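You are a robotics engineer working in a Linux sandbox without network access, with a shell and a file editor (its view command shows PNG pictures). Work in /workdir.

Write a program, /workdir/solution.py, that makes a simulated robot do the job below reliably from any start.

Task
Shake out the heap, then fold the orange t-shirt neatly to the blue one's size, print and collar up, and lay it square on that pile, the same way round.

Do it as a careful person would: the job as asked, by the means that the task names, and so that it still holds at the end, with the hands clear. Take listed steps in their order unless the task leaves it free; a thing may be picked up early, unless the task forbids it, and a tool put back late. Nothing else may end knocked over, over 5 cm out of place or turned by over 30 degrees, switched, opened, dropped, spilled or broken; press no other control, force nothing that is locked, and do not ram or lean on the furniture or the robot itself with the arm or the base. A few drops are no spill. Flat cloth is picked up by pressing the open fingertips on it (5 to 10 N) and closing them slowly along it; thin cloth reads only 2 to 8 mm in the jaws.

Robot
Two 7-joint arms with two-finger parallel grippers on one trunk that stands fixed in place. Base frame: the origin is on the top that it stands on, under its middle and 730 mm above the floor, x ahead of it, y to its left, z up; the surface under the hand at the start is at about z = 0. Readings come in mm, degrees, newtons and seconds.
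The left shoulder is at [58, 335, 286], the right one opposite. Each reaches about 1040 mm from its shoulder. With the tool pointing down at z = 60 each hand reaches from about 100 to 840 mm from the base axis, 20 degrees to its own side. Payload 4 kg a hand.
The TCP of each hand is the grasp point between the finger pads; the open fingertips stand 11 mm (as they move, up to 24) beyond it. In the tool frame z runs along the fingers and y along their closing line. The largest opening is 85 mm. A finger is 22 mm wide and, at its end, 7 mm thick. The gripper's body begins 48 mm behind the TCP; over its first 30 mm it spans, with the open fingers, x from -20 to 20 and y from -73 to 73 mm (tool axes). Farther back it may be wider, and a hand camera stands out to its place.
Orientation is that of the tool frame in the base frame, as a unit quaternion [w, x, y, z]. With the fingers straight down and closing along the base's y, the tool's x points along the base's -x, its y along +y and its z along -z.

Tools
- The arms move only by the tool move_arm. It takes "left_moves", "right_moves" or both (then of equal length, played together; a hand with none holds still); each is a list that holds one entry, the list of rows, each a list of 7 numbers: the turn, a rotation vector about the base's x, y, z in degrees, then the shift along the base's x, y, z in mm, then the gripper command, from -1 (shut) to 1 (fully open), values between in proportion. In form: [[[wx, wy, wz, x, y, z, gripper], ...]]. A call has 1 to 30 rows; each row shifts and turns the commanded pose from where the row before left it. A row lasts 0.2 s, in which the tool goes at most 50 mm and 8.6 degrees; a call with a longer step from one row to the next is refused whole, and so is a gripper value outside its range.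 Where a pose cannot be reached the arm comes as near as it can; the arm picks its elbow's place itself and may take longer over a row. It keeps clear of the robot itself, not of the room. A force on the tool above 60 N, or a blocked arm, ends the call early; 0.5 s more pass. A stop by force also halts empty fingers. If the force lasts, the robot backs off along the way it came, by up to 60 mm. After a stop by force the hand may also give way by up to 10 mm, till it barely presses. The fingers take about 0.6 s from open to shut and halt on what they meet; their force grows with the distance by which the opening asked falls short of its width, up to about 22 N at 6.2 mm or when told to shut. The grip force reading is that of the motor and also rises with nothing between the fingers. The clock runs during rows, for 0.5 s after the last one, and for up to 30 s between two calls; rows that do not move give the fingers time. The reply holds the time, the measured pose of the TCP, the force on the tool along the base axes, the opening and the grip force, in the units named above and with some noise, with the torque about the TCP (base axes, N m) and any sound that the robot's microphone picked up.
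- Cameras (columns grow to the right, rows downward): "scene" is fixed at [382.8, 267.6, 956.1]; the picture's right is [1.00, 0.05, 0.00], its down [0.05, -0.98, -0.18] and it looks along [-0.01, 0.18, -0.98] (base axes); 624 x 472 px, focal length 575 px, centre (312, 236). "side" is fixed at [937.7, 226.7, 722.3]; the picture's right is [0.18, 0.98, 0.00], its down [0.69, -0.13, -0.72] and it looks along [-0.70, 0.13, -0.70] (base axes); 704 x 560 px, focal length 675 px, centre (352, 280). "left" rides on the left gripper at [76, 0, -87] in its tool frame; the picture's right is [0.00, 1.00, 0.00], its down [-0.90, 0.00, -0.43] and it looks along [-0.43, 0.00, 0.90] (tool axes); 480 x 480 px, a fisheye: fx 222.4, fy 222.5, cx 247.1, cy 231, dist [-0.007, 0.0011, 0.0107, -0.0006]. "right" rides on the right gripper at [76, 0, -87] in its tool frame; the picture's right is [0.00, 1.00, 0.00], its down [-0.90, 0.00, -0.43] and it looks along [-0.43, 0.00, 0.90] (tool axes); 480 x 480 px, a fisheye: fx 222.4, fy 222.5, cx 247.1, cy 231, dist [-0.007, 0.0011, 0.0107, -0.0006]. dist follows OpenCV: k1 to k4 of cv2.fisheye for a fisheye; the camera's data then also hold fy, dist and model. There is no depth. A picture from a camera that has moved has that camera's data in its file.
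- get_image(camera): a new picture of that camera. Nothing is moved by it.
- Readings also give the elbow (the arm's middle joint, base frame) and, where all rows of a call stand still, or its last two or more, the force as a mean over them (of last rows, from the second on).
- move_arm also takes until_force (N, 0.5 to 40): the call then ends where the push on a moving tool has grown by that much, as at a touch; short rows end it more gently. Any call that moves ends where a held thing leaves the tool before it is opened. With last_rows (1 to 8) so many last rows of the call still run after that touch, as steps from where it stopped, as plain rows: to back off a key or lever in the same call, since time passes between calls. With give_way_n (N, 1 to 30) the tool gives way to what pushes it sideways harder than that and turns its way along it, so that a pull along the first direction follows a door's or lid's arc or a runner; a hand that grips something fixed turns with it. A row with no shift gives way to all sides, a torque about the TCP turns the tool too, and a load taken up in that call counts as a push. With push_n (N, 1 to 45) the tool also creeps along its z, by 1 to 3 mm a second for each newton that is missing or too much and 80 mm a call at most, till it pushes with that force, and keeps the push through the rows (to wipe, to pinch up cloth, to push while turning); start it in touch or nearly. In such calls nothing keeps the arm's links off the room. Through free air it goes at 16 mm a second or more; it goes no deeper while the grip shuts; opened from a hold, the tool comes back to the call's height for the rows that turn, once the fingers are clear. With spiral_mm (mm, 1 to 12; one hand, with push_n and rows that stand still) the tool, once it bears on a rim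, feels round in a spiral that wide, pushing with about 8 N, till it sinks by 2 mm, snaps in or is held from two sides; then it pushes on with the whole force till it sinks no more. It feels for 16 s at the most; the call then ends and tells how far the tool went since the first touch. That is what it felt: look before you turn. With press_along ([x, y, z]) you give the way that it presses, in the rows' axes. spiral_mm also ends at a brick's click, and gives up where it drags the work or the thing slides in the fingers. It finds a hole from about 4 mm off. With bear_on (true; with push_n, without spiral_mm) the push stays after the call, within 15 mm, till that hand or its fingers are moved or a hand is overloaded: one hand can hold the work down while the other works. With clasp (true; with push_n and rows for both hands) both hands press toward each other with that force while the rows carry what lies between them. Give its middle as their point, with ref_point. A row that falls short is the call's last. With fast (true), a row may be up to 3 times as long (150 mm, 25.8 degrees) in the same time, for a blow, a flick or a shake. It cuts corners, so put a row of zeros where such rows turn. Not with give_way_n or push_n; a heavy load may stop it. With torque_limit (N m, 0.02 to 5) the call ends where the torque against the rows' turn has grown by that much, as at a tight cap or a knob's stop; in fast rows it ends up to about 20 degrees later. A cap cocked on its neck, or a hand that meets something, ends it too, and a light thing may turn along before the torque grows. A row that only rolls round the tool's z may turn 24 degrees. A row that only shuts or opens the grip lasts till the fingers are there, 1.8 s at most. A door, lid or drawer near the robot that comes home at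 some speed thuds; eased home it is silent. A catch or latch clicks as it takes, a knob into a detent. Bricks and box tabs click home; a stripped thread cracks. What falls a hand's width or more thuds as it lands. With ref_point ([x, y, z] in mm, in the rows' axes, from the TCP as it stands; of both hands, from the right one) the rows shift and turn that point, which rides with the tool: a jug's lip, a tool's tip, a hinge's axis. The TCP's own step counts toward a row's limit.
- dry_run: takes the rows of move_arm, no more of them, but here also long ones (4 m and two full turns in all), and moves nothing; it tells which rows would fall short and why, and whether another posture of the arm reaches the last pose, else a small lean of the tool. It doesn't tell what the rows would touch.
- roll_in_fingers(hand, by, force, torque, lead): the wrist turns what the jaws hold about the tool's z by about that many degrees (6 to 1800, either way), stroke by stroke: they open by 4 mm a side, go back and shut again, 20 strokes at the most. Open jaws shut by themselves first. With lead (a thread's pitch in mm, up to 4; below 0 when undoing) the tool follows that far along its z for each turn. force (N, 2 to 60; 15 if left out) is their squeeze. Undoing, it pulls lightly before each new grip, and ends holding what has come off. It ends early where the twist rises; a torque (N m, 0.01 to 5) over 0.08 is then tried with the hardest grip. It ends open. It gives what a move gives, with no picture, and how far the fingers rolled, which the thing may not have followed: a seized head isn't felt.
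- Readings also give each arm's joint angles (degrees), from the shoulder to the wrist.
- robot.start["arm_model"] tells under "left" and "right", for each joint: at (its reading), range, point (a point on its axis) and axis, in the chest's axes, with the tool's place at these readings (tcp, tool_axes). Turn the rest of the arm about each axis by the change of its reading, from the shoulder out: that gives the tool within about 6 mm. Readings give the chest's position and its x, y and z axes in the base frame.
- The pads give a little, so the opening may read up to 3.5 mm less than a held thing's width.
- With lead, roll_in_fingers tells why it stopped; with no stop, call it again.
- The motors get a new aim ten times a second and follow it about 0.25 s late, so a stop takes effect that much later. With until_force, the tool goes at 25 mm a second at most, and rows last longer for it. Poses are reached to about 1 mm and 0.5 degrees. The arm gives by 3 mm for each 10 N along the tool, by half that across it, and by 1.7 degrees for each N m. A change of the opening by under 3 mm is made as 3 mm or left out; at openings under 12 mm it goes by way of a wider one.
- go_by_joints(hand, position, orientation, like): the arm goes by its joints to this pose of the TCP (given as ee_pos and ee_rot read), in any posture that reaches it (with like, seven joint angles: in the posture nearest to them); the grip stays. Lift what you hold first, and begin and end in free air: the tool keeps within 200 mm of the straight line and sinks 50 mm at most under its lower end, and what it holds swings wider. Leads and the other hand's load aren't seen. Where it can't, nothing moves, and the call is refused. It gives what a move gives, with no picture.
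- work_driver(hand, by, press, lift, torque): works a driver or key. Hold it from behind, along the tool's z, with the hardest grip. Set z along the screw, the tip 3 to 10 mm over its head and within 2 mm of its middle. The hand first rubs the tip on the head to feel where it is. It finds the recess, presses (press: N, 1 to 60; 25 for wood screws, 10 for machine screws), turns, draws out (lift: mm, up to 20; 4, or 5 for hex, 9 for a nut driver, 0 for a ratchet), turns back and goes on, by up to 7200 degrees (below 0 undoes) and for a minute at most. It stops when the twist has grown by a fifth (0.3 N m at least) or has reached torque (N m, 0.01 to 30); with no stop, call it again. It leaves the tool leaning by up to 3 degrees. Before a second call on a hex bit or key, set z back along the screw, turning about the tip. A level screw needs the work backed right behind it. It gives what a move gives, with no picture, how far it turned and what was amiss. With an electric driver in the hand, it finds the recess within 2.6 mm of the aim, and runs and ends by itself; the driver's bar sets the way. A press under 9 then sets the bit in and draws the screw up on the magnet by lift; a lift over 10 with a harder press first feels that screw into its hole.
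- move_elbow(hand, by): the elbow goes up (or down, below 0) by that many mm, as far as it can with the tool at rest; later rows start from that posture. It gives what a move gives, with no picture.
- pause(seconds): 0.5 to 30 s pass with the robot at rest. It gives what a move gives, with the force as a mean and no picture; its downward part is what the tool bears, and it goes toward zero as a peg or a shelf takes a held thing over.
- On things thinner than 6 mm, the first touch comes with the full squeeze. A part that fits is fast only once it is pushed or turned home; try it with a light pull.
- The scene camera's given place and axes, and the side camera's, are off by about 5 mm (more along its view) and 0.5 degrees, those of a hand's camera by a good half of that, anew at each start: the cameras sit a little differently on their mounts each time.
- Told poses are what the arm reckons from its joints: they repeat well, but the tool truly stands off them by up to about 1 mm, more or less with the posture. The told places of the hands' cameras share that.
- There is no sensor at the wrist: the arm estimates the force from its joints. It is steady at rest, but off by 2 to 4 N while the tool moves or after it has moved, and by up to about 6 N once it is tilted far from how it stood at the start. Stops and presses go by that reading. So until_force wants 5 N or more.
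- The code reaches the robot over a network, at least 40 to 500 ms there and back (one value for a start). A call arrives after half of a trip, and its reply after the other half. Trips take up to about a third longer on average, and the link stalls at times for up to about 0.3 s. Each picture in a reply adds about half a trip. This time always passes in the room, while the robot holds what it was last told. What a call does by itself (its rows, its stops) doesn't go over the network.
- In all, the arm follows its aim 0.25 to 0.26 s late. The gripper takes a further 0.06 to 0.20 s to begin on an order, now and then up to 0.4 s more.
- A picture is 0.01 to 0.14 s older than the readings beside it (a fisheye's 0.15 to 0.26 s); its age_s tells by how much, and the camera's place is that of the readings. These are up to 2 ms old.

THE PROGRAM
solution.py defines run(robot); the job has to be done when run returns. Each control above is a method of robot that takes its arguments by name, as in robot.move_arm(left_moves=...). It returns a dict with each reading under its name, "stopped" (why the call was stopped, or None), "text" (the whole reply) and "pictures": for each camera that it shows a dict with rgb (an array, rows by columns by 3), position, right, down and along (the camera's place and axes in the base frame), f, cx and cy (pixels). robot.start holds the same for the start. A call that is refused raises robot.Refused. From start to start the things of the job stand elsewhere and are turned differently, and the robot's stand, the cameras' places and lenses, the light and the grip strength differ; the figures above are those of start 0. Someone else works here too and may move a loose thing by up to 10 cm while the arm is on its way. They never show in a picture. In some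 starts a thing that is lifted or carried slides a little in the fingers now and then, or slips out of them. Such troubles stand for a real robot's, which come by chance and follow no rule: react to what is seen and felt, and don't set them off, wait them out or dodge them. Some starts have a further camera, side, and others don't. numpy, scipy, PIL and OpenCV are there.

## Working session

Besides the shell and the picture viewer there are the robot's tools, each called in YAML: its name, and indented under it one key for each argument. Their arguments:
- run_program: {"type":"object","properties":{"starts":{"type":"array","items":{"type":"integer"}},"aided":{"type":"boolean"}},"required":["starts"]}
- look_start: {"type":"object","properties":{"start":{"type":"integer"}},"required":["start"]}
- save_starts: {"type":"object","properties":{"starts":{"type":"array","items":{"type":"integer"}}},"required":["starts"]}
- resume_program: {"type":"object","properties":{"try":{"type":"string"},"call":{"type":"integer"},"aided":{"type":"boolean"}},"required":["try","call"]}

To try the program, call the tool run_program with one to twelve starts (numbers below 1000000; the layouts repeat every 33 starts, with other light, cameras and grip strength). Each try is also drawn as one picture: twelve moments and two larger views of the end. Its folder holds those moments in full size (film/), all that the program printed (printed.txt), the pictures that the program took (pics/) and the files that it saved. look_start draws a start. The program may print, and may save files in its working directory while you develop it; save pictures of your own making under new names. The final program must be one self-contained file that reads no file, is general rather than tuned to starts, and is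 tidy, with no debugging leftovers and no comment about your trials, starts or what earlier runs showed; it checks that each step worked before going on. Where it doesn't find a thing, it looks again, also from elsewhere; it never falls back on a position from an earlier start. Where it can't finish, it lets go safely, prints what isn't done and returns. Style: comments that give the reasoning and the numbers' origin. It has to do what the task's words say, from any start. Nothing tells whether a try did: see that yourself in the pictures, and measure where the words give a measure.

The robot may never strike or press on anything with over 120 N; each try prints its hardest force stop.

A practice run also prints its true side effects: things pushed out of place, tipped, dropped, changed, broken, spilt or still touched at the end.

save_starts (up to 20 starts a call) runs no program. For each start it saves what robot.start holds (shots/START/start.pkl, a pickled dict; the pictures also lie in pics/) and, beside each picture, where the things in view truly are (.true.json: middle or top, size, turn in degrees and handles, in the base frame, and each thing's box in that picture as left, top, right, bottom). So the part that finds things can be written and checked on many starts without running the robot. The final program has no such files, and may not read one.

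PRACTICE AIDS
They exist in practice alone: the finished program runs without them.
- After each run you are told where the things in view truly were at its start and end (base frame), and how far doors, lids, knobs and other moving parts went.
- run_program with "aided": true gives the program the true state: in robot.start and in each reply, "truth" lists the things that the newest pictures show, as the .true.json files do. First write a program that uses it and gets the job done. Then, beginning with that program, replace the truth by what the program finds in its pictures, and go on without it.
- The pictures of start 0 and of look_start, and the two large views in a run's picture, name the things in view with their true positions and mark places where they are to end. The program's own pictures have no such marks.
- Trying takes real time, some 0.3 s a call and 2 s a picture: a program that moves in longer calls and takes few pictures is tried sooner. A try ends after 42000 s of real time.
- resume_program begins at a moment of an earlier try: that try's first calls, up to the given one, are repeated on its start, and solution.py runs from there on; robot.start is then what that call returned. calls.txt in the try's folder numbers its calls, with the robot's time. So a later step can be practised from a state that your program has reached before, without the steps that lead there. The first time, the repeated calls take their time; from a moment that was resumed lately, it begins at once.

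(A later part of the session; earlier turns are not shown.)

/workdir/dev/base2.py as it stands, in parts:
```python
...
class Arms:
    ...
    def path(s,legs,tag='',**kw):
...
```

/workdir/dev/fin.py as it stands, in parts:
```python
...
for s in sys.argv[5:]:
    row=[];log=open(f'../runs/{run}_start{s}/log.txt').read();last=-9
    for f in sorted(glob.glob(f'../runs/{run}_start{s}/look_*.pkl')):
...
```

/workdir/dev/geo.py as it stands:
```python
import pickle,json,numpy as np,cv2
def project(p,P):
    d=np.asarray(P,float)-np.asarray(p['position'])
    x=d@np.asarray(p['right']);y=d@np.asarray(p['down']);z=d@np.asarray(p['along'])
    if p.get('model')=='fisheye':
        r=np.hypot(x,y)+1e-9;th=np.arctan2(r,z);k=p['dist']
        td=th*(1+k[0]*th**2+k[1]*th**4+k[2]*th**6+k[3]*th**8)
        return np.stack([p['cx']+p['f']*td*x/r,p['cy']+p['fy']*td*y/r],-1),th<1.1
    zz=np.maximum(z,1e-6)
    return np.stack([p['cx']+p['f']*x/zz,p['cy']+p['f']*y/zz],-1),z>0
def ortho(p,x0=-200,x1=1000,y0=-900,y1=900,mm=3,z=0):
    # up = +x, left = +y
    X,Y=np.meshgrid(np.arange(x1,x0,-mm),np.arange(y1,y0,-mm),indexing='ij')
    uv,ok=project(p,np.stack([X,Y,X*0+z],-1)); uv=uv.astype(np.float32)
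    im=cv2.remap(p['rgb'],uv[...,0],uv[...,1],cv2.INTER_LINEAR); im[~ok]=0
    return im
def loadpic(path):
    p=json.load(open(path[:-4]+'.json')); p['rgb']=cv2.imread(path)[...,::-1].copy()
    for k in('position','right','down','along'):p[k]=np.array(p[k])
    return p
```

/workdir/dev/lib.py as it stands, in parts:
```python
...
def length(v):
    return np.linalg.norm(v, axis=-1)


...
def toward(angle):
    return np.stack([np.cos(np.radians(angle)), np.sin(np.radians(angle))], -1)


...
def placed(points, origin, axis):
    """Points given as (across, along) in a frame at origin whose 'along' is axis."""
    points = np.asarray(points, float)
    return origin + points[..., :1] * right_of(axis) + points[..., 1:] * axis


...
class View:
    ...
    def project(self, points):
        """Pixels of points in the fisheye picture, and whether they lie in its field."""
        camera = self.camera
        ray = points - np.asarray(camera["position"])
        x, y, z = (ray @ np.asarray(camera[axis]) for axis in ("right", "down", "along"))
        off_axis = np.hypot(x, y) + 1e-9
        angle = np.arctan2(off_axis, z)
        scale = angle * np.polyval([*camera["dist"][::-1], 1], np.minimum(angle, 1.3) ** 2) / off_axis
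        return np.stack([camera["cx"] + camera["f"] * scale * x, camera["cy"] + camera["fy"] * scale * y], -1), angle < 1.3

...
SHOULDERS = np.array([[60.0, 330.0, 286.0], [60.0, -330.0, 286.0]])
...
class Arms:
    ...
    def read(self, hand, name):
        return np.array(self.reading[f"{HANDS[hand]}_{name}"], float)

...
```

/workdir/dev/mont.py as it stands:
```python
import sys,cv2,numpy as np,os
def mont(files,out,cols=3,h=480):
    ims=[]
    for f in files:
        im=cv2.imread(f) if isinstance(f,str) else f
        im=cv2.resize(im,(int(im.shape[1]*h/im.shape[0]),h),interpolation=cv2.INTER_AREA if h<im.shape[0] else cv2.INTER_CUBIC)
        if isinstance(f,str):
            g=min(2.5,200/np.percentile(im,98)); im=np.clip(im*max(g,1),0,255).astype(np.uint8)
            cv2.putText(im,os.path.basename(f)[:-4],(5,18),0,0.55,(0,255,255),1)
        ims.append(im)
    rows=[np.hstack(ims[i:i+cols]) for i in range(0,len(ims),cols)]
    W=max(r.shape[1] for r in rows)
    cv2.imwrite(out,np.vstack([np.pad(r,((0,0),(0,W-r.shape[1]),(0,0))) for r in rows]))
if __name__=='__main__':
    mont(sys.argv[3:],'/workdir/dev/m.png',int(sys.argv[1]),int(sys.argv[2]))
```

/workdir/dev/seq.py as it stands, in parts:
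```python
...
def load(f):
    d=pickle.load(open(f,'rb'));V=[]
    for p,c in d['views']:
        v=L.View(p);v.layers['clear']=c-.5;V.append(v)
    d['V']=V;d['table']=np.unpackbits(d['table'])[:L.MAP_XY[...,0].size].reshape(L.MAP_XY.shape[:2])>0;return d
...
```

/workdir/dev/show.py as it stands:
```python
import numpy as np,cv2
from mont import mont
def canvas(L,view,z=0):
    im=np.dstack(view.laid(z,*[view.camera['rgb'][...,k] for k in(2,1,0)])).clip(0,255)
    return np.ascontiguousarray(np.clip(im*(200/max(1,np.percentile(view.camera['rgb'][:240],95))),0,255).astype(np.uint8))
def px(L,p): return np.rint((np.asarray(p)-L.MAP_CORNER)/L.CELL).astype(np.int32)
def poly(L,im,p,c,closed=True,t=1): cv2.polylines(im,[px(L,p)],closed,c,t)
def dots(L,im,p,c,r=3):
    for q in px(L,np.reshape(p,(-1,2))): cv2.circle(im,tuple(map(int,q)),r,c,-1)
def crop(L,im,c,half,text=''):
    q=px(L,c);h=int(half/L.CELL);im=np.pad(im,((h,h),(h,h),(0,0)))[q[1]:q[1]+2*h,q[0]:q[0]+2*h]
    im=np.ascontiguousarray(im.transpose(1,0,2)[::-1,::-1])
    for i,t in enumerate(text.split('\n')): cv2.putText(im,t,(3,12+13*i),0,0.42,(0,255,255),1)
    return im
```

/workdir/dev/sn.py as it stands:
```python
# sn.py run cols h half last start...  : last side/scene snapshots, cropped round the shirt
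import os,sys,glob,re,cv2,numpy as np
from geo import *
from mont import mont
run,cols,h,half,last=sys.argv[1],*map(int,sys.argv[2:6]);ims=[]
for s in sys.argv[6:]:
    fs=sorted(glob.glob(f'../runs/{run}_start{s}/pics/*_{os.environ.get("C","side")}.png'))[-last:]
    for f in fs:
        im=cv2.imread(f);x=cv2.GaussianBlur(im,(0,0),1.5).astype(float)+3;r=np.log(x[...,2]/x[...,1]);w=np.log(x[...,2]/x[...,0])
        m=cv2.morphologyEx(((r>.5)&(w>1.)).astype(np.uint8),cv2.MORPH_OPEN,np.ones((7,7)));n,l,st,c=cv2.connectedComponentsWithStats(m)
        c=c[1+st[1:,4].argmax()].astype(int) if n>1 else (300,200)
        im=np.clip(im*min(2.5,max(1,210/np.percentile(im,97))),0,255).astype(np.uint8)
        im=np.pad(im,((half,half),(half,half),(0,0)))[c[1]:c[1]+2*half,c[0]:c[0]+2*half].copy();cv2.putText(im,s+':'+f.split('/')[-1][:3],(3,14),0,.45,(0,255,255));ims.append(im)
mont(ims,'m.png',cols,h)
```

View /workdir/dev/m.png

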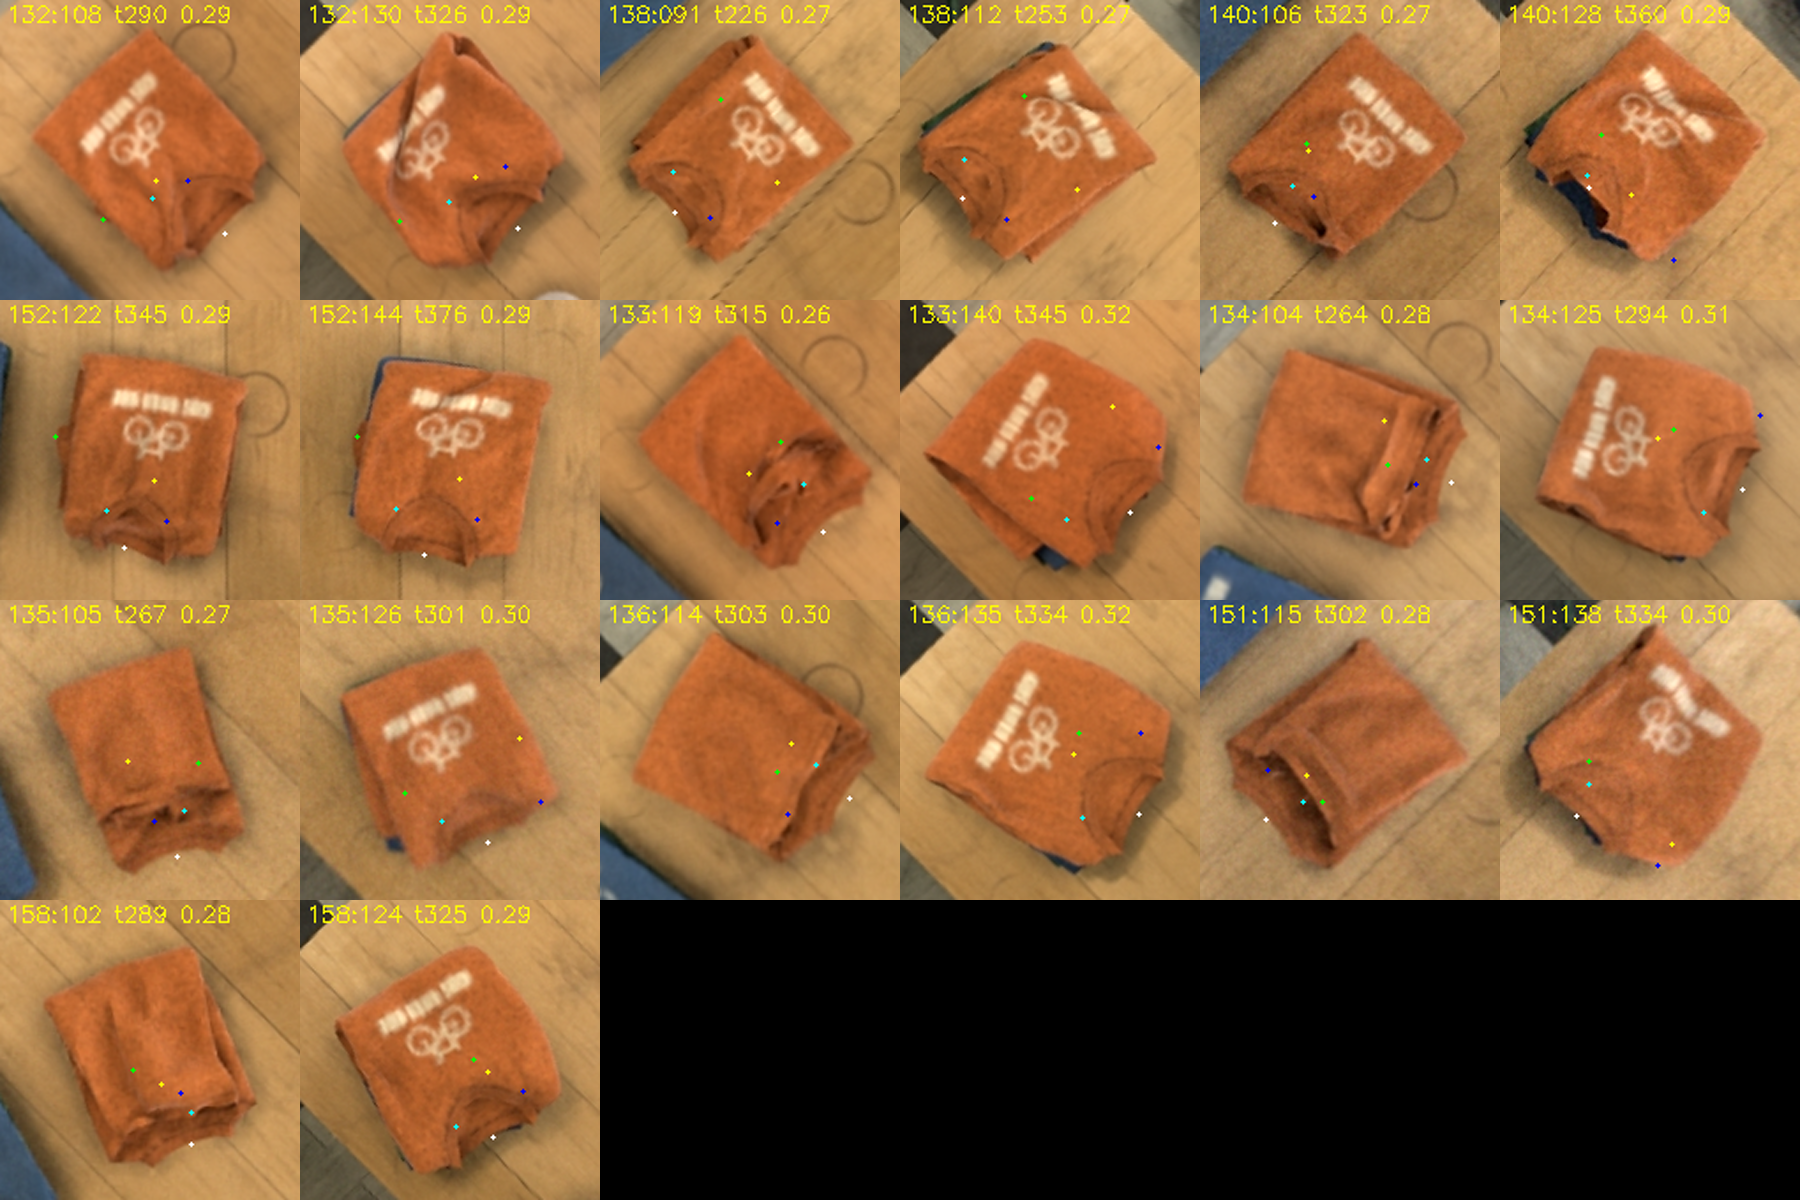

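```bash
cd /workdir/dev && for s in 132 133 134 135 136 138 140 151 152 158; do echo $s $(ls ../runs/010_start$s/pics/*_side.png 2>/dev/null | wc -l) $(ls ../runs/010_start$s/pics/*_scene.png | wc -l); done; python3 sn.py 010 4 420 150 4 132 133 134 135 136 138 140 151 152 158; python3 -c "
import cv2;print(cv2.imread('m.png').shape)"
```

```text
132 6 6
133 6 6
134 6 6
135 6 6
136 6 6
138 6 6
140 6 6
151 6 6
152 6 6
158 6 6
(4200, 1680, 3)
```

View /workdir/dev/m.png

```text
read_image /workdir/dev/m.png failed: ret.returncode=1, ret.stderr=b'convert: the picture is 1680x4200 pixels; each side may be at most 4096\n'
```

```bash
cd /workdir/dev && python3 sn.py 010 4 330 125 4 132 138 152 134 135 136
```

```text
(no output)
```

View /workdir/dev/m.png

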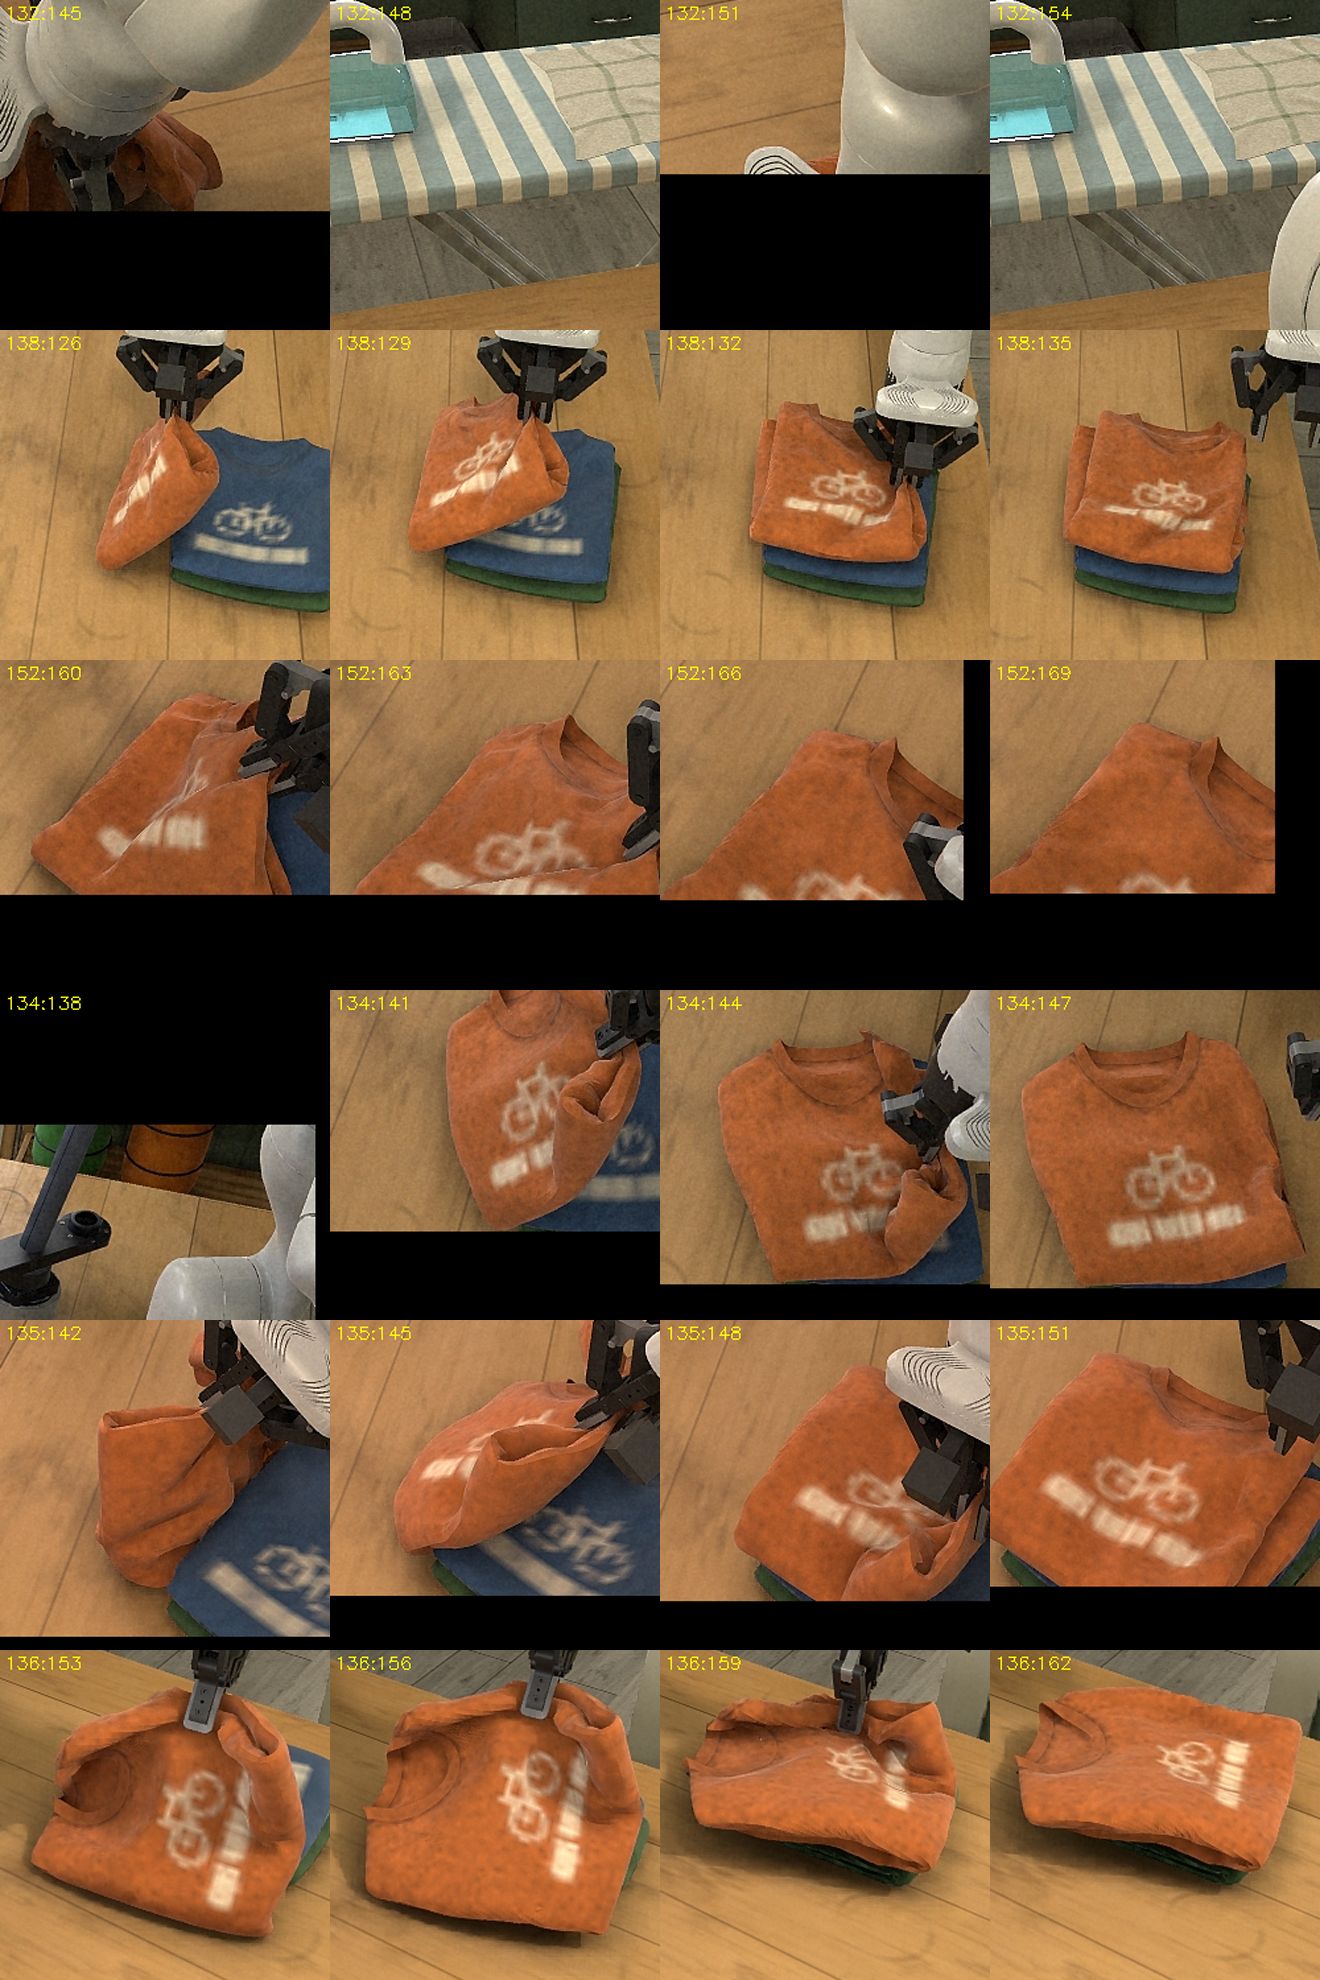

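```bash
cd /workdir/dev && OMP_NUM_THREADS=1 python3 seq.py 010 9 215 146 144 152 151; for s in 146 144; do grep -E "^(cloth|SETBACK|plan [^l]|plan la)|    !" ../runs/010_start$s/log.txt | grep -v "stops so far" | cut -c1-120 | tr '\n' ';'; echo; done; for s in 132 133 134 135 136 138 140 151 152 158; do echo $s $(grep -E "(make_fold|tow_on).pinch" ../runs/010_start$s/log.txt | tail -2 | grep -o " w[0-9.]*"); done
```

```text
cloth 9 overlap 0.189 flat False up True [493,-173] 50 hems 0;plan trail_out [0,0,4] 0/-27;plan trail_plan [0,0] 0/0;cloth 17 overlap 0.354 flat False up True [478,314] -119 hems 0;plan spread [0] 0/0;plan spread [0,6] 0/0;cloth 29 overlap 0.639 flat False up False [161,-208] 31 hems 0;plan spread [0,0,0] 1/1;plan spread [0,13] 1/1;cloth 43 overlap 0.669 flat False up False [593,-128] 172 hems 2;plan lay_by_hem [1,28] 0/8;cloth 55 overlap 0.890 flat True up True [591,-104] 163 hems 1;plan lay_by_hem [0,2] 1/5;cloth 66 overlap 0.899 flat False up False [232,44] -27 hems 1;plan lay_by_hem [0,13] 1/5;cloth 76 overlap 0.892 flat False up False [250,39] -29 hems 1;plan trail_out [0,0,7] 0/-30;plan trail_plan [0,0] 0/0;cloth 85 overlap 0.352 flat False up False [427,-55] 104 hems 0;plan spread [0] 0/0;plan spread [0,13] 0/0;cloth 98 overlap 0.637 flat False up False [554,131] -62 hems 2;plan lay_by_hem [0,13] 1/5;cloth 111 overlap 0.899 flat True up True [249,33] -32 hems 1;plan lay_by_hem [1,21] 1/8;cloth 123 overlap 0.926 flat True up False [593,-114] 161 hems 1;plan make_room [1,14] 1/2;plan fold_side [2] 2/2;
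cloth 9 overlap 0.185 flat False up True [273,485] -27 hems 0;plan trail_out [0,3,4] 0/-26;plan trail_plan [0,32] 0/0;cloth 17 overlap 0.420 flat False up False [453,368] -127 hems 0;plan spread [0] 0/0;plan spread [0,2] 0/0;cloth 29 overlap 0.676 flat False up False [101,75] 57 hems 0;plan spread [0,0,0] 4/4;plan spread [0,9] 4/4;cloth 42 overlap 0.663 flat False up False [416,312] -165 hems 1;plan lay_by_hem [1,28] 7/42;cloth 54 overlap 0.904 flat True up True [573,384] -140 hems 1;plan lay_by_hem [0,41] 2/18;cloth 65 overlap 0.815 flat False up False [205,39] 54 hems 2;plan lay_by_hem [0,56] 7/19;cloth 77 overlap 0.866 flat True up False [212,17] 58 hems 1;plan fold_side [1] 12/17;plan fold_side [1] 9/14;plan fold_side [2] 0/0;plan fold [9] 8/10;plan slide_to_berth [0,0] 0/6;plan tow_on [0,0] 0/-3;
132 w6.3 w5.5 w8.5 w45.1
133 w4.7 w4.7 w8.2 w45.6
134 w4.3 w4.0 w8.6 w45.4
135 w6.5 w4.0 w8.4 w45.0
136 w6.8 w7.1 w8.5 w45.2
138 w4.4 w8.5 w44.9 w8.5
140 w8.1 w3.5 w44.7 w8.4
151 w4.8 w3.6 w44.8 w8.8
152 w6.0 w6.0 w45.2 w8.4
158 w4.5 w3.2 w8.0 w44.8
```

View /workdir/dev/m.png

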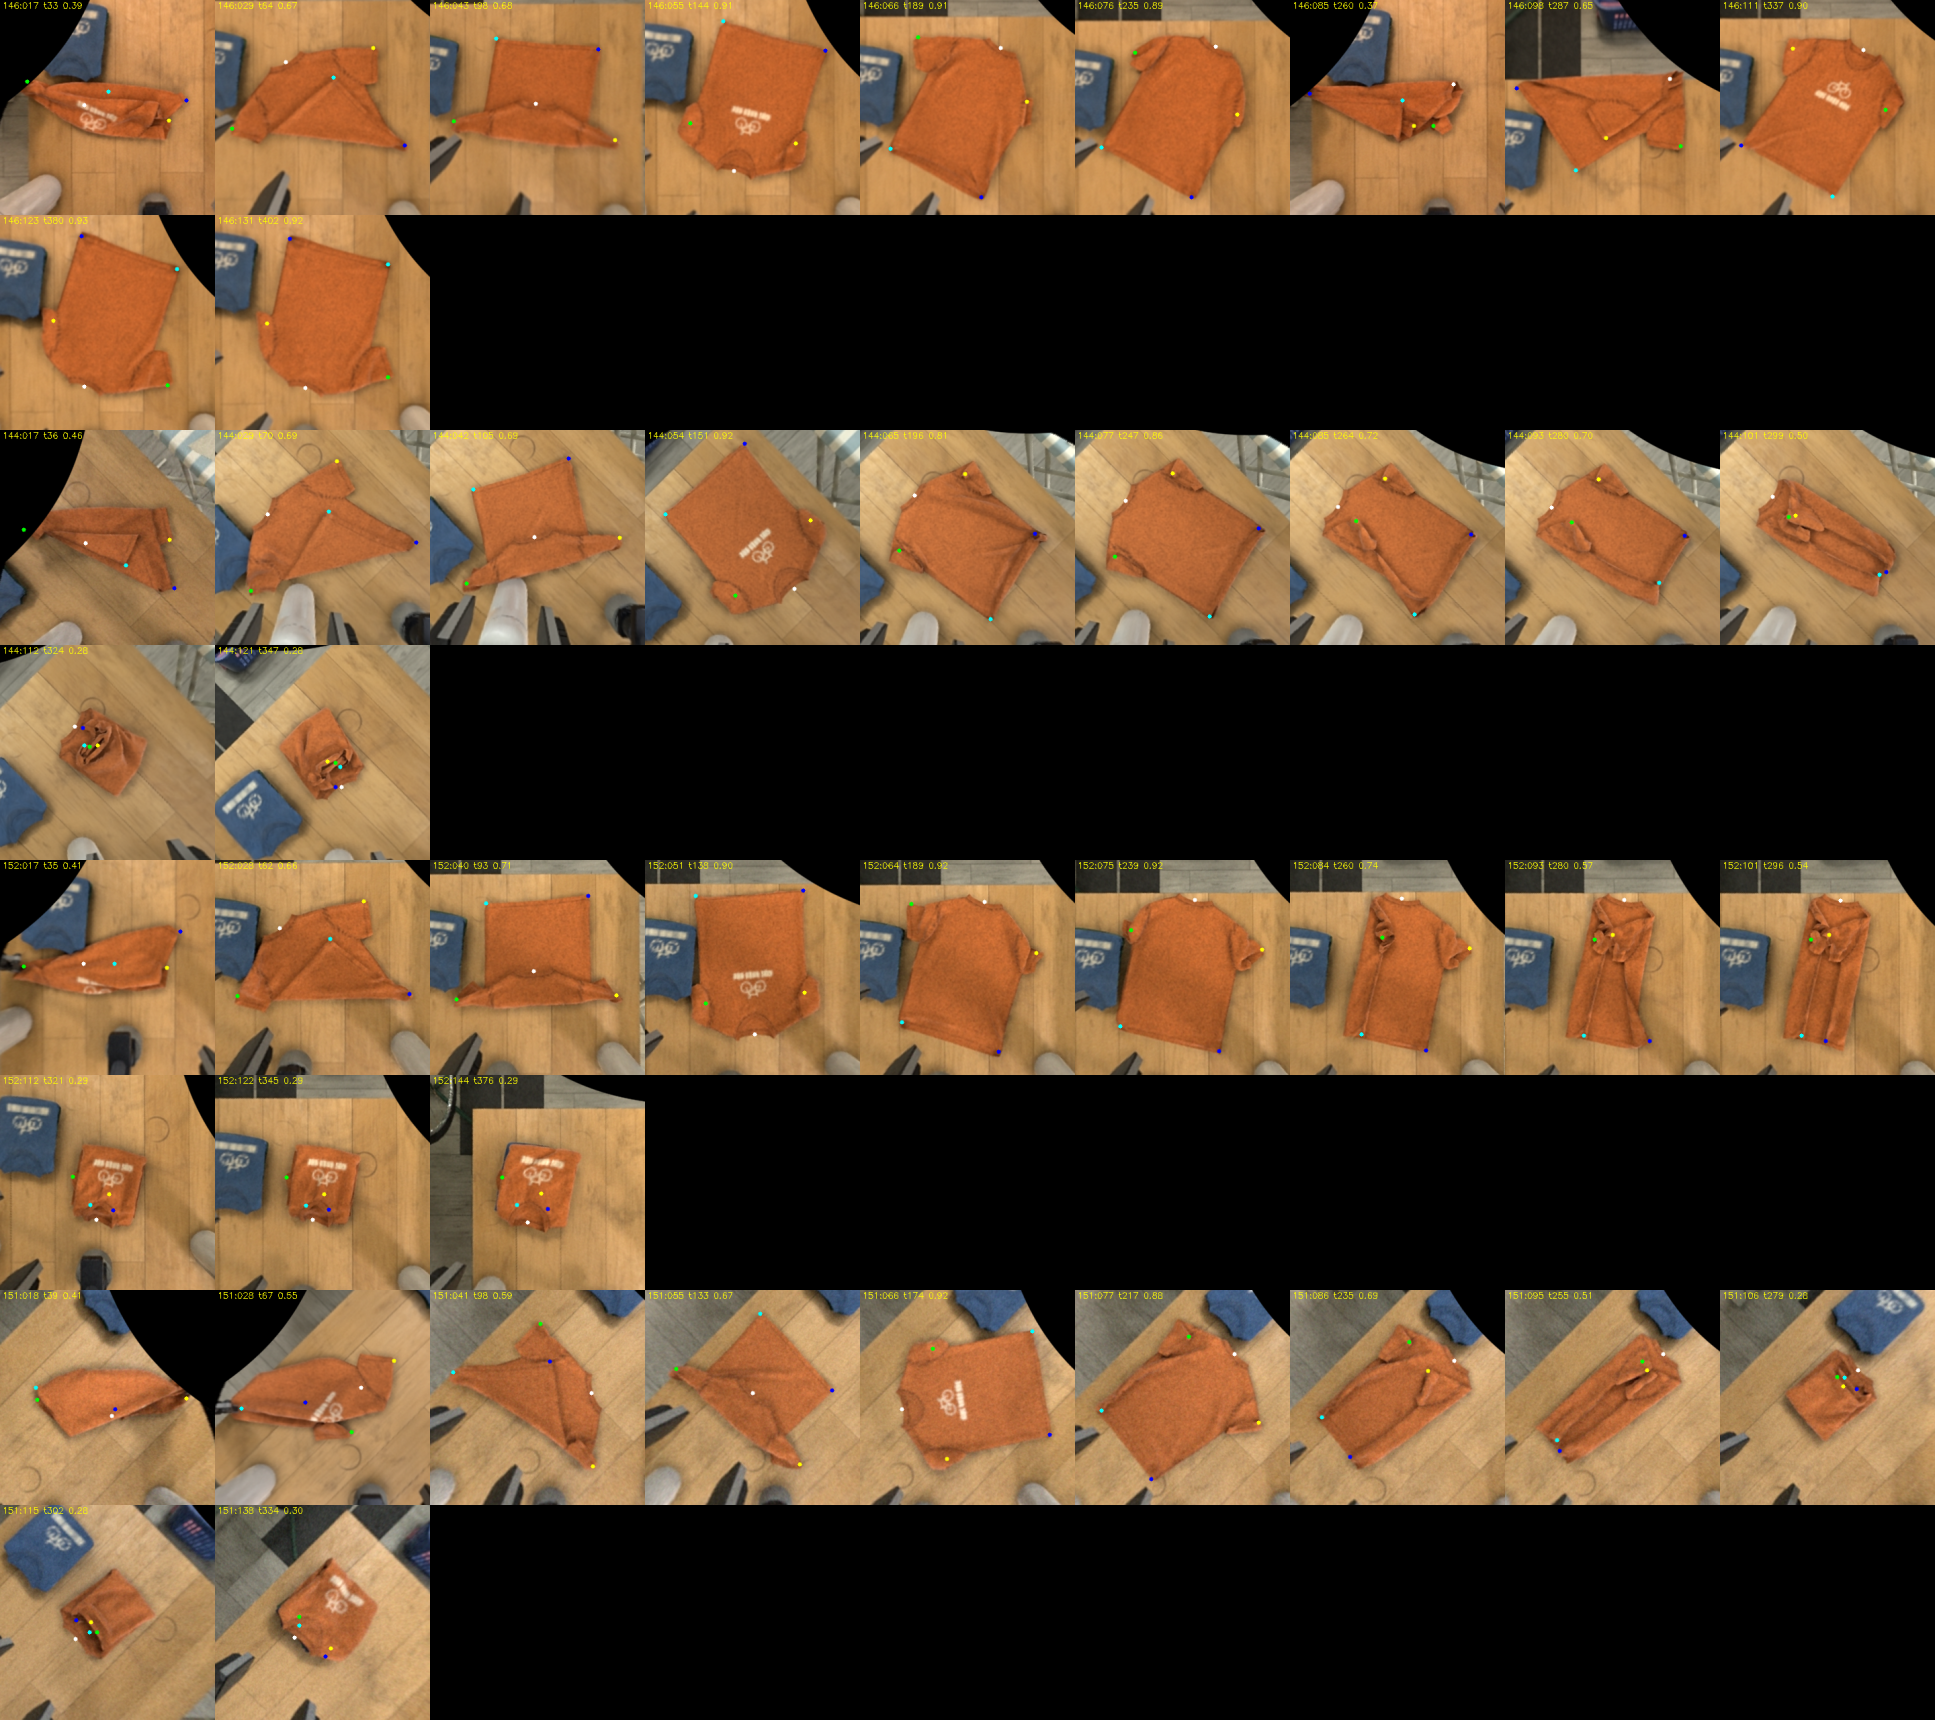

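```bash
cd /workdir/dev && cat > t11.py <<'EOF'
import json,glob,numpy as np,lib as L
out=[]
for s in range(33):
    t={}
    for f in glob.glob(f'../shots/{s}/pics/*.true.json'):
        for x in json.load(open(f))['things']: t[x['name']]=x
    B=t['folded blue t-shirt'];c=np.array(B['centre'][:2]);a=L.toward(B['yaw']+90)
    d=[[L.length(L.placed((sd*65,al),c,a)-L.SHOULDERS[h,:2]) for al in(-112,35)] for h,sd in((0,1),(1,-1))]
    out.append((max(d[0][0],d[1][0]),s,c,B['yaw'],np.rint(d).ravel()))
for o in sorted(out,key=lambda o:-o[0]):print(int(o[0]),*o[1:])
EOF
python3 t11.py; python3 -c "
import pickle,numpy as np
d=pickle.load(open('/workdir/shots/0/start.pkl','rb'));m=d['arm_model']['right'];print(m)"
```

```text
1071 27 [377. 584.] 152.0 [ 494.  351. 1071.  925.]
1065 1 [283. 642.] 136.0 [ 506.  365. 1066.  934.]
1042 11 [408. 550.] 144.0 [ 502.  358. 1043.  898.]
1034 13 [229. 604.] 148.0 [ 439.  295. 1034.  894.]
1001 4 [258. 571.] 142.0 [ 428.  283. 1001.  864.]
988 2 [297. 524.] 154.0 [395. 251. 988. 842.]
969 23 [325. 499.] 150.0 [399. 257. 970. 824.]
968 22 [285. 554.] 128.0 [439. 299. 968. 845.]
956 12 [215. 560.] 131.0 [404. 270. 957. 836.]
945 8 [ 637. -265.] 42.0 [945. 799. 607. 508.]
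940 19 [ 673. -215.] 42.0 [940. 796. 640. 550.]
936 6 [ 628. -257.] 38.0 [937. 792. 588. 499.]
929 25 [287. 497.] 135.0 [391. 245. 930. 796.]
919 17 [316. 461.] 142.0 [377. 233. 920. 778.]
918 26 [279. 525.] 118.0 [419. 284. 919. 811.]
909 31 [270. 473.] 140.0 [357. 210. 910. 772.]
895 0 [277. 468.] 133.0 [365. 219. 895. 764.]
889 3 [356. 478.] 109.0 [453. 313. 890. 788.]
881 30 [208. 465.] 140.0 [313. 168. 881. 747.]
875 29 [290. 406.] 154.0 [301. 172. 876. 729.]
852 15 [ 579. -203.] 50.0 [852. 705. 563. 461.]
849 28 [164. 519.] 106.0 [342. 247. 849. 782.]
825 9 [624. 192.] 95.0 [673. 529. 826. 702.]
796 21 [569. 221.] 94.0 [617. 472. 797. 680.]
775 24 [ 476. -270.] 79.0 [775. 660. 514. 369.]
763 16 [582. 212.] 76.0 [652. 506. 763. 679.]
756 10 [ 451. -195.] 48.0 [757. 610. 431. 340.]
720 14 [498. 231.] 81.0 [561. 415. 721. 638.]
714 32 [429. 191.] 116.0 [442. 324. 714. 578.]
693 18 [434. 218.] 94.0 [483. 338. 694. 591.]
682 5 [508. 177.] 76.0 [584. 437. 683. 603.]
613 20 [379. 193.] 83.0 [446. 300. 613. 539.]
564 7 [326. 196.] 76.0 [403. 256. 565. 519.]
{'at': [50.29, 25.42, 0.05, 74.02, 0.01, 80.53, 129.74], 'range': [[-175.0, 175.0], [-126.0, 126.0], [-175.0, 175.0], [2.0, 145.0], [-175.0, 175.0], [-117.0, 117.0], [-175.0, 175.0]], 'point': [[60.0, -330.0, -128.3], [64.1, -333.4, 0.0], [126.7, -268.0, 190.0], [179.5, -194.5, 380.1], [306.1, -32.4, 345.9], [372.9, 48.1, 328.5], [372.8, 48.2, 161.0]], 'axis': [[0.0, 0.0, 1.0], [-0.7692, 0.639, 0.0], [-0.2743, -0.3302, -0.9032], [-0.7687, 0.6396, -0.0004], [-0.6309, -0.7583, 0.164], [-0.7688, 0.6395, -0.0006], [-0.0007, 0.0, 1.0]], 'slides': [False, False, False, False, False, False, False], 'tcp': [372.9, 48.2, 19.0], 'tool_axes': [[-1.0, 0.0004, -0.0007], [0.0004, 1.0, 0.0], [0.0007, 0.0, -1.0]]}
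```

```bash
cd /workdir/dev && cat > sn2.py <<'EOF'
# sn2.py run cols h half_mm "calls-substring" start... : fixed cameras' snapshots cropped round the true shirt
import os,sys,glob,re,cv2,json,numpy as np
from mont import mont
run,cols,h,half=sys.argv[1],*map(int,sys.argv[2:5]);idx=eval(sys.argv[5]);ims=[]
for s in sys.argv[6:]:
    lines=open(f'../runs/{run}_start{s}/log.txt').read().split('\n');cs=[];c=None;on=False
    for l in lines:
        if re.match(r'\d+ ',l):
            on='snap' in l
            if on: cs.append(c)
        if '#T' in l:
            p=l.split();c=np.mean(eval(p[1])+[eval(p[2])],0)
            if on: cs[-1]=c
    fs=sorted(glob.glob(f'../runs/{run}_start{s}/pics/*_s[ic]*.png'));fs=[f for f in fs if '/000_' not in f];per=2 if any('side' in f for f in fs) else 1
    for i in idx:
      for j in range(per):
        try: f,c=fs[i*per+j],cs[i*per+j]
        except IndexError: continue
        if os.environ.get('C','s') not in f[-10:] and per==2: continue
        k=json.load(open(f[:-4]+'.json')) if os.path.exists(f[:-4]+'.json') else json.load(open(sorted(glob.glob(os.path.dirname(f)+'/*'+f[f.rindex('_'):-4]+'.json'))[0]))
        im=cv2.imread(f);r=c-k['position'];z=r@k['along'];u,v=int(k['cx']+k['f']*(r@k['right'])/z),int(k['cy']+k['f']*(r@k['down'])/z);n=int(half*k['f']/z)
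        im=np.clip(im*min(2.5,max(1,210/np.percentile(im,97))),0,255).astype(np.uint8)
        im=cv2.warpAffine(im,np.array([[h/2/n,0,(n-u)*h/2/n],[0,h/2/n,(n-v)*h/2/n]]),(h,h),flags=cv2.INTER_CUBIC);cv2.putText(im,s+':'+f.split('/')[-1][:6],(3,14),0,.45,(0,255,255));ims.append(im)
mont(ims,'m.png',cols,h)
EOF
python3 sn2.py 010 6 300 160 "[0]" 133 134 135 136 144 151 158 132 138 140 152
```

```text
Traceback (most recent call last):
  File "/workdir/dev/sn2.py", line 24, in <module>
    mont(ims,'m.png',cols,h)
    ~~~~^^^^^^^^^^^^^^^^^^^^
  File "/workdir/dev/mont.py", line 12, in mont
    W=max(r.shape[1] for r in rows)
ValueError: max() iterable argument is empty
```

View /workdir/dev/m.png

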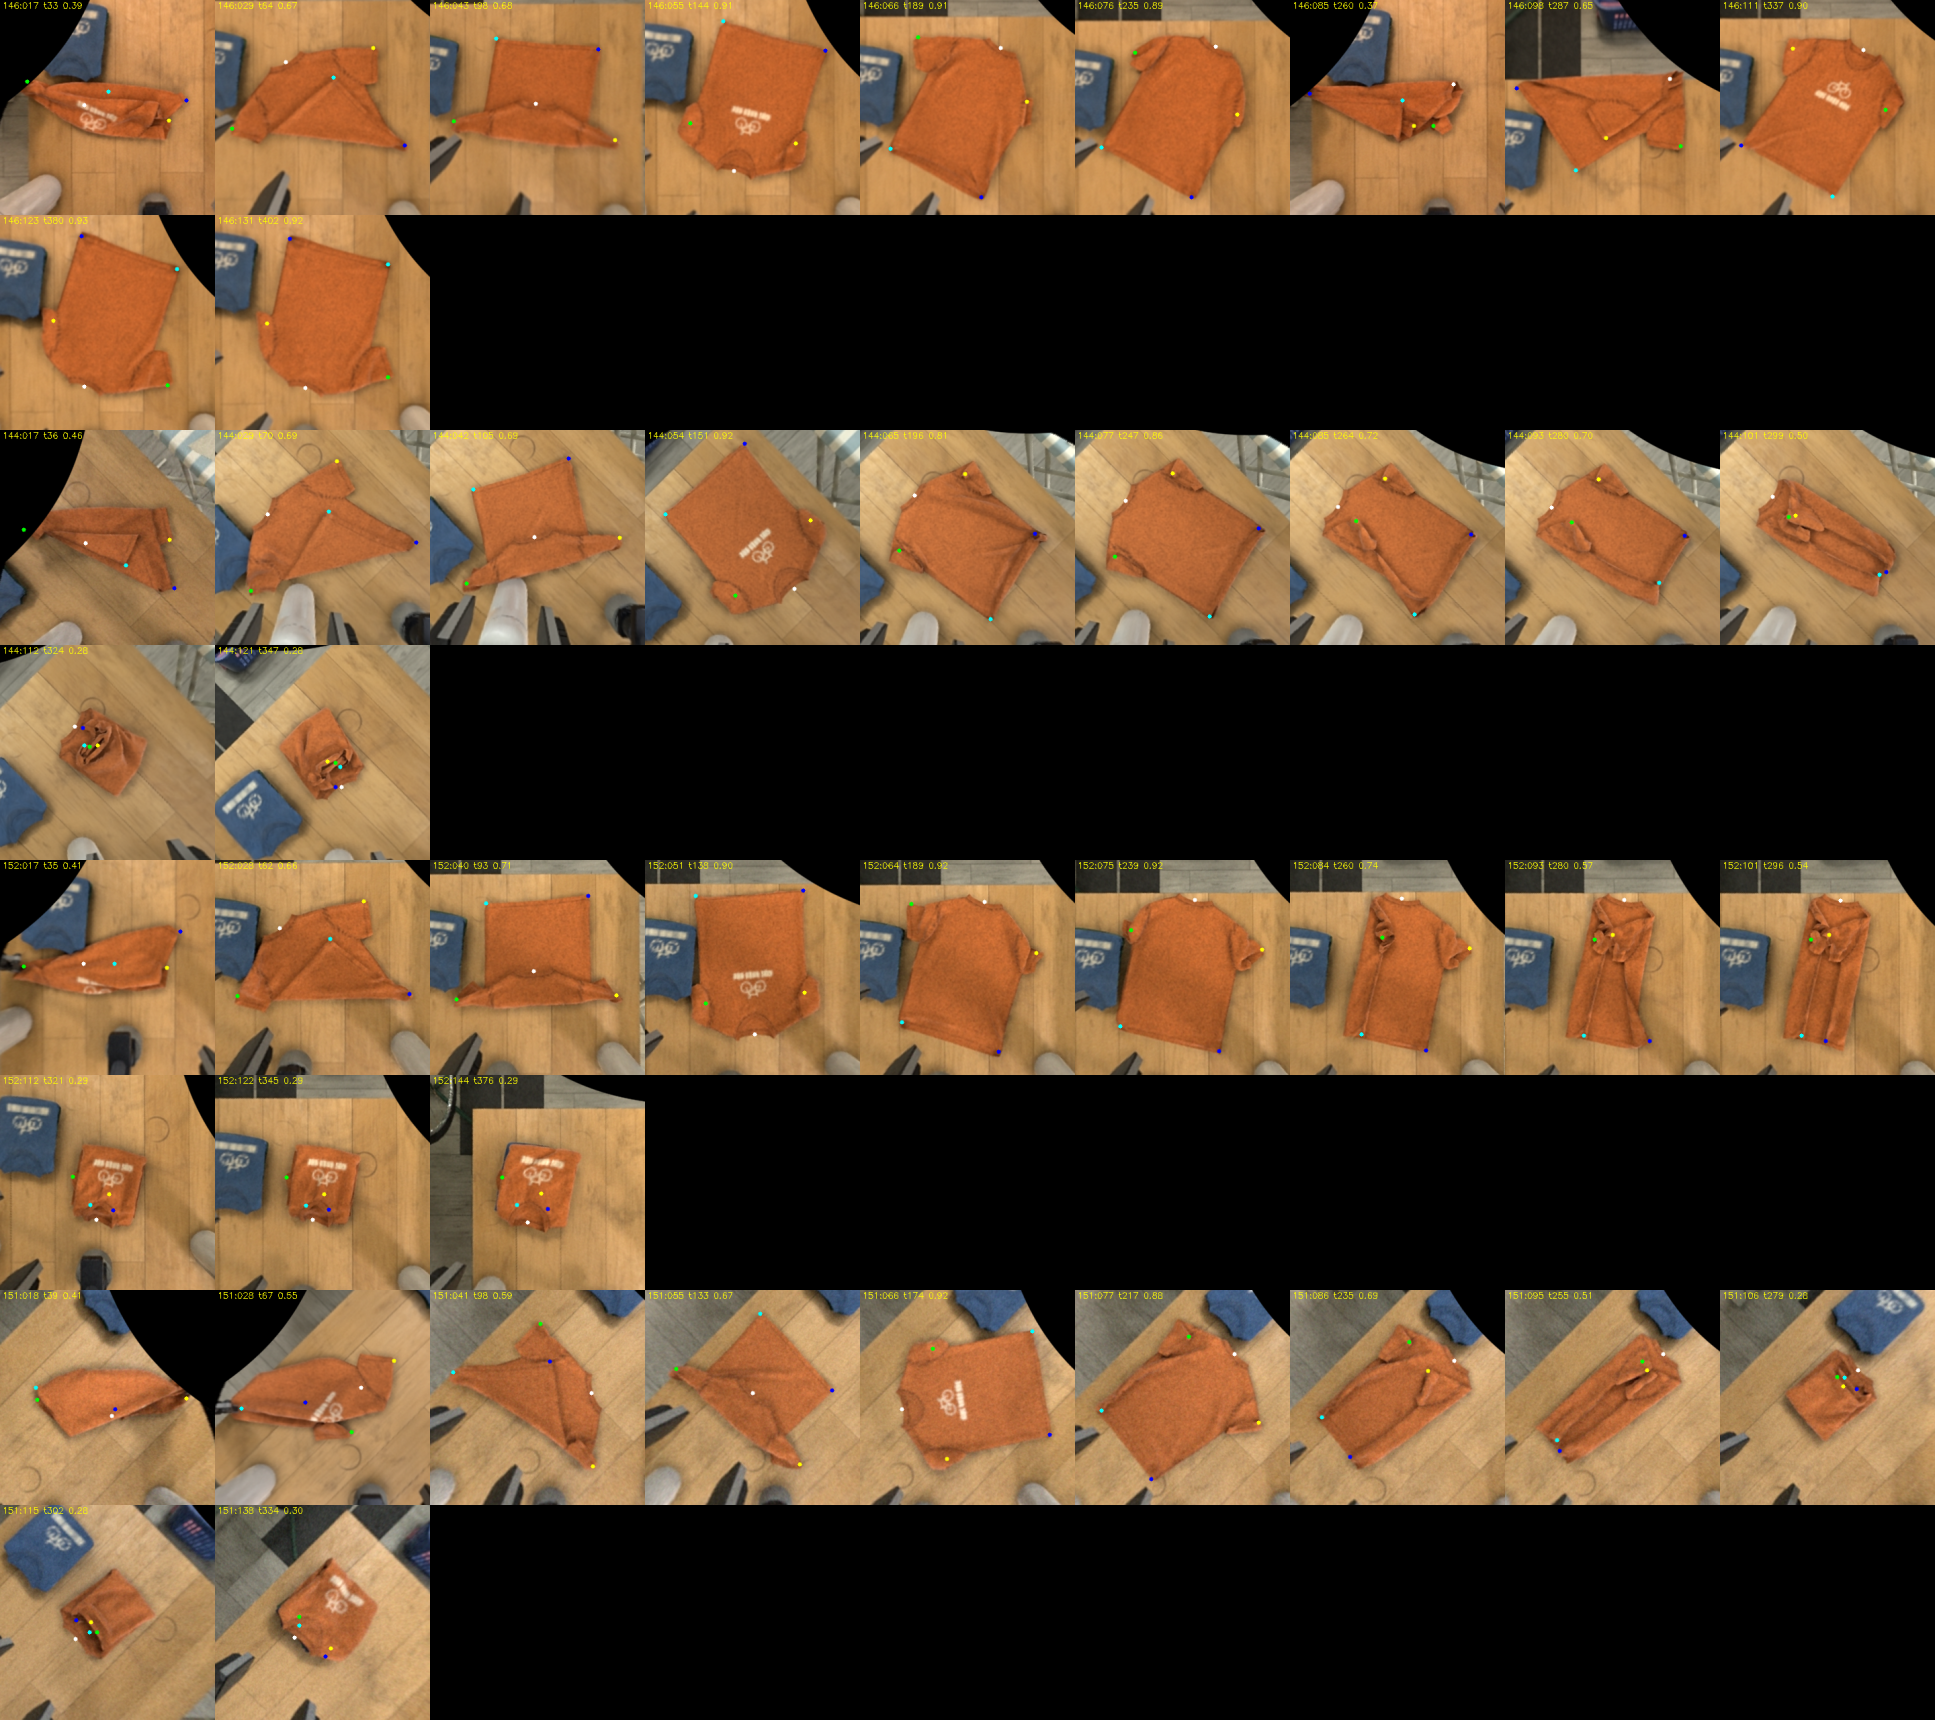

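```bash
cd /workdir/dev && ls ../runs/010_start133/pics | tail -12; grep -n "get_image" ../runs/010_start133/log.txt | tail -8 | cut -c1-100
```

```text
166_side.json
166_side.png
167_scene.json
167_scene.png
169_left.json
169_left.png
170_right.json
170_right.png
172_left.json
172_left.png
173_right.json
173_right.png
```

```bash
cd /workdir/dev && grep -n "snap" ../runs/010_start133/log.txt | head -3 | cut -c1-100; ls ../runs/010_start133/pics/*_s[ic]*.png | head -20 | tr '\n' ' '; echo "C=$C"; grep -E "^10[5-9] " ../runs/010_start133/log.txt | cut -c1-80
```

```text
../runs/010_start133/pics/000_scene.png ../runs/010_start133/pics/000_side.png ../runs/010_start133/pics/132_side.png ../runs/010_start133/pics/133_scene.png ../runs/010_start133/pics/157_side.png ../runs/010_start133/pics/158_scene.png ../runs/010_start133/pics/160_side.png ../runs/010_start133/pics/161_scene.png ../runs/010_start133/pics/163_side.png ../runs/010_start133/pics/164_scene.png ../runs/010_start133/pics/166_side.png ../runs/010_start133/pics/167_scene.png C=
106 find_orange.look [15] t 289.8 real 7272 | [178,279] z404.4 F[1,0,1] w45.6 | 
107 settle.go_by_joints right[51,31,0,48,0,103,7] t 291.6 real 7277 | [178,278] 
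```

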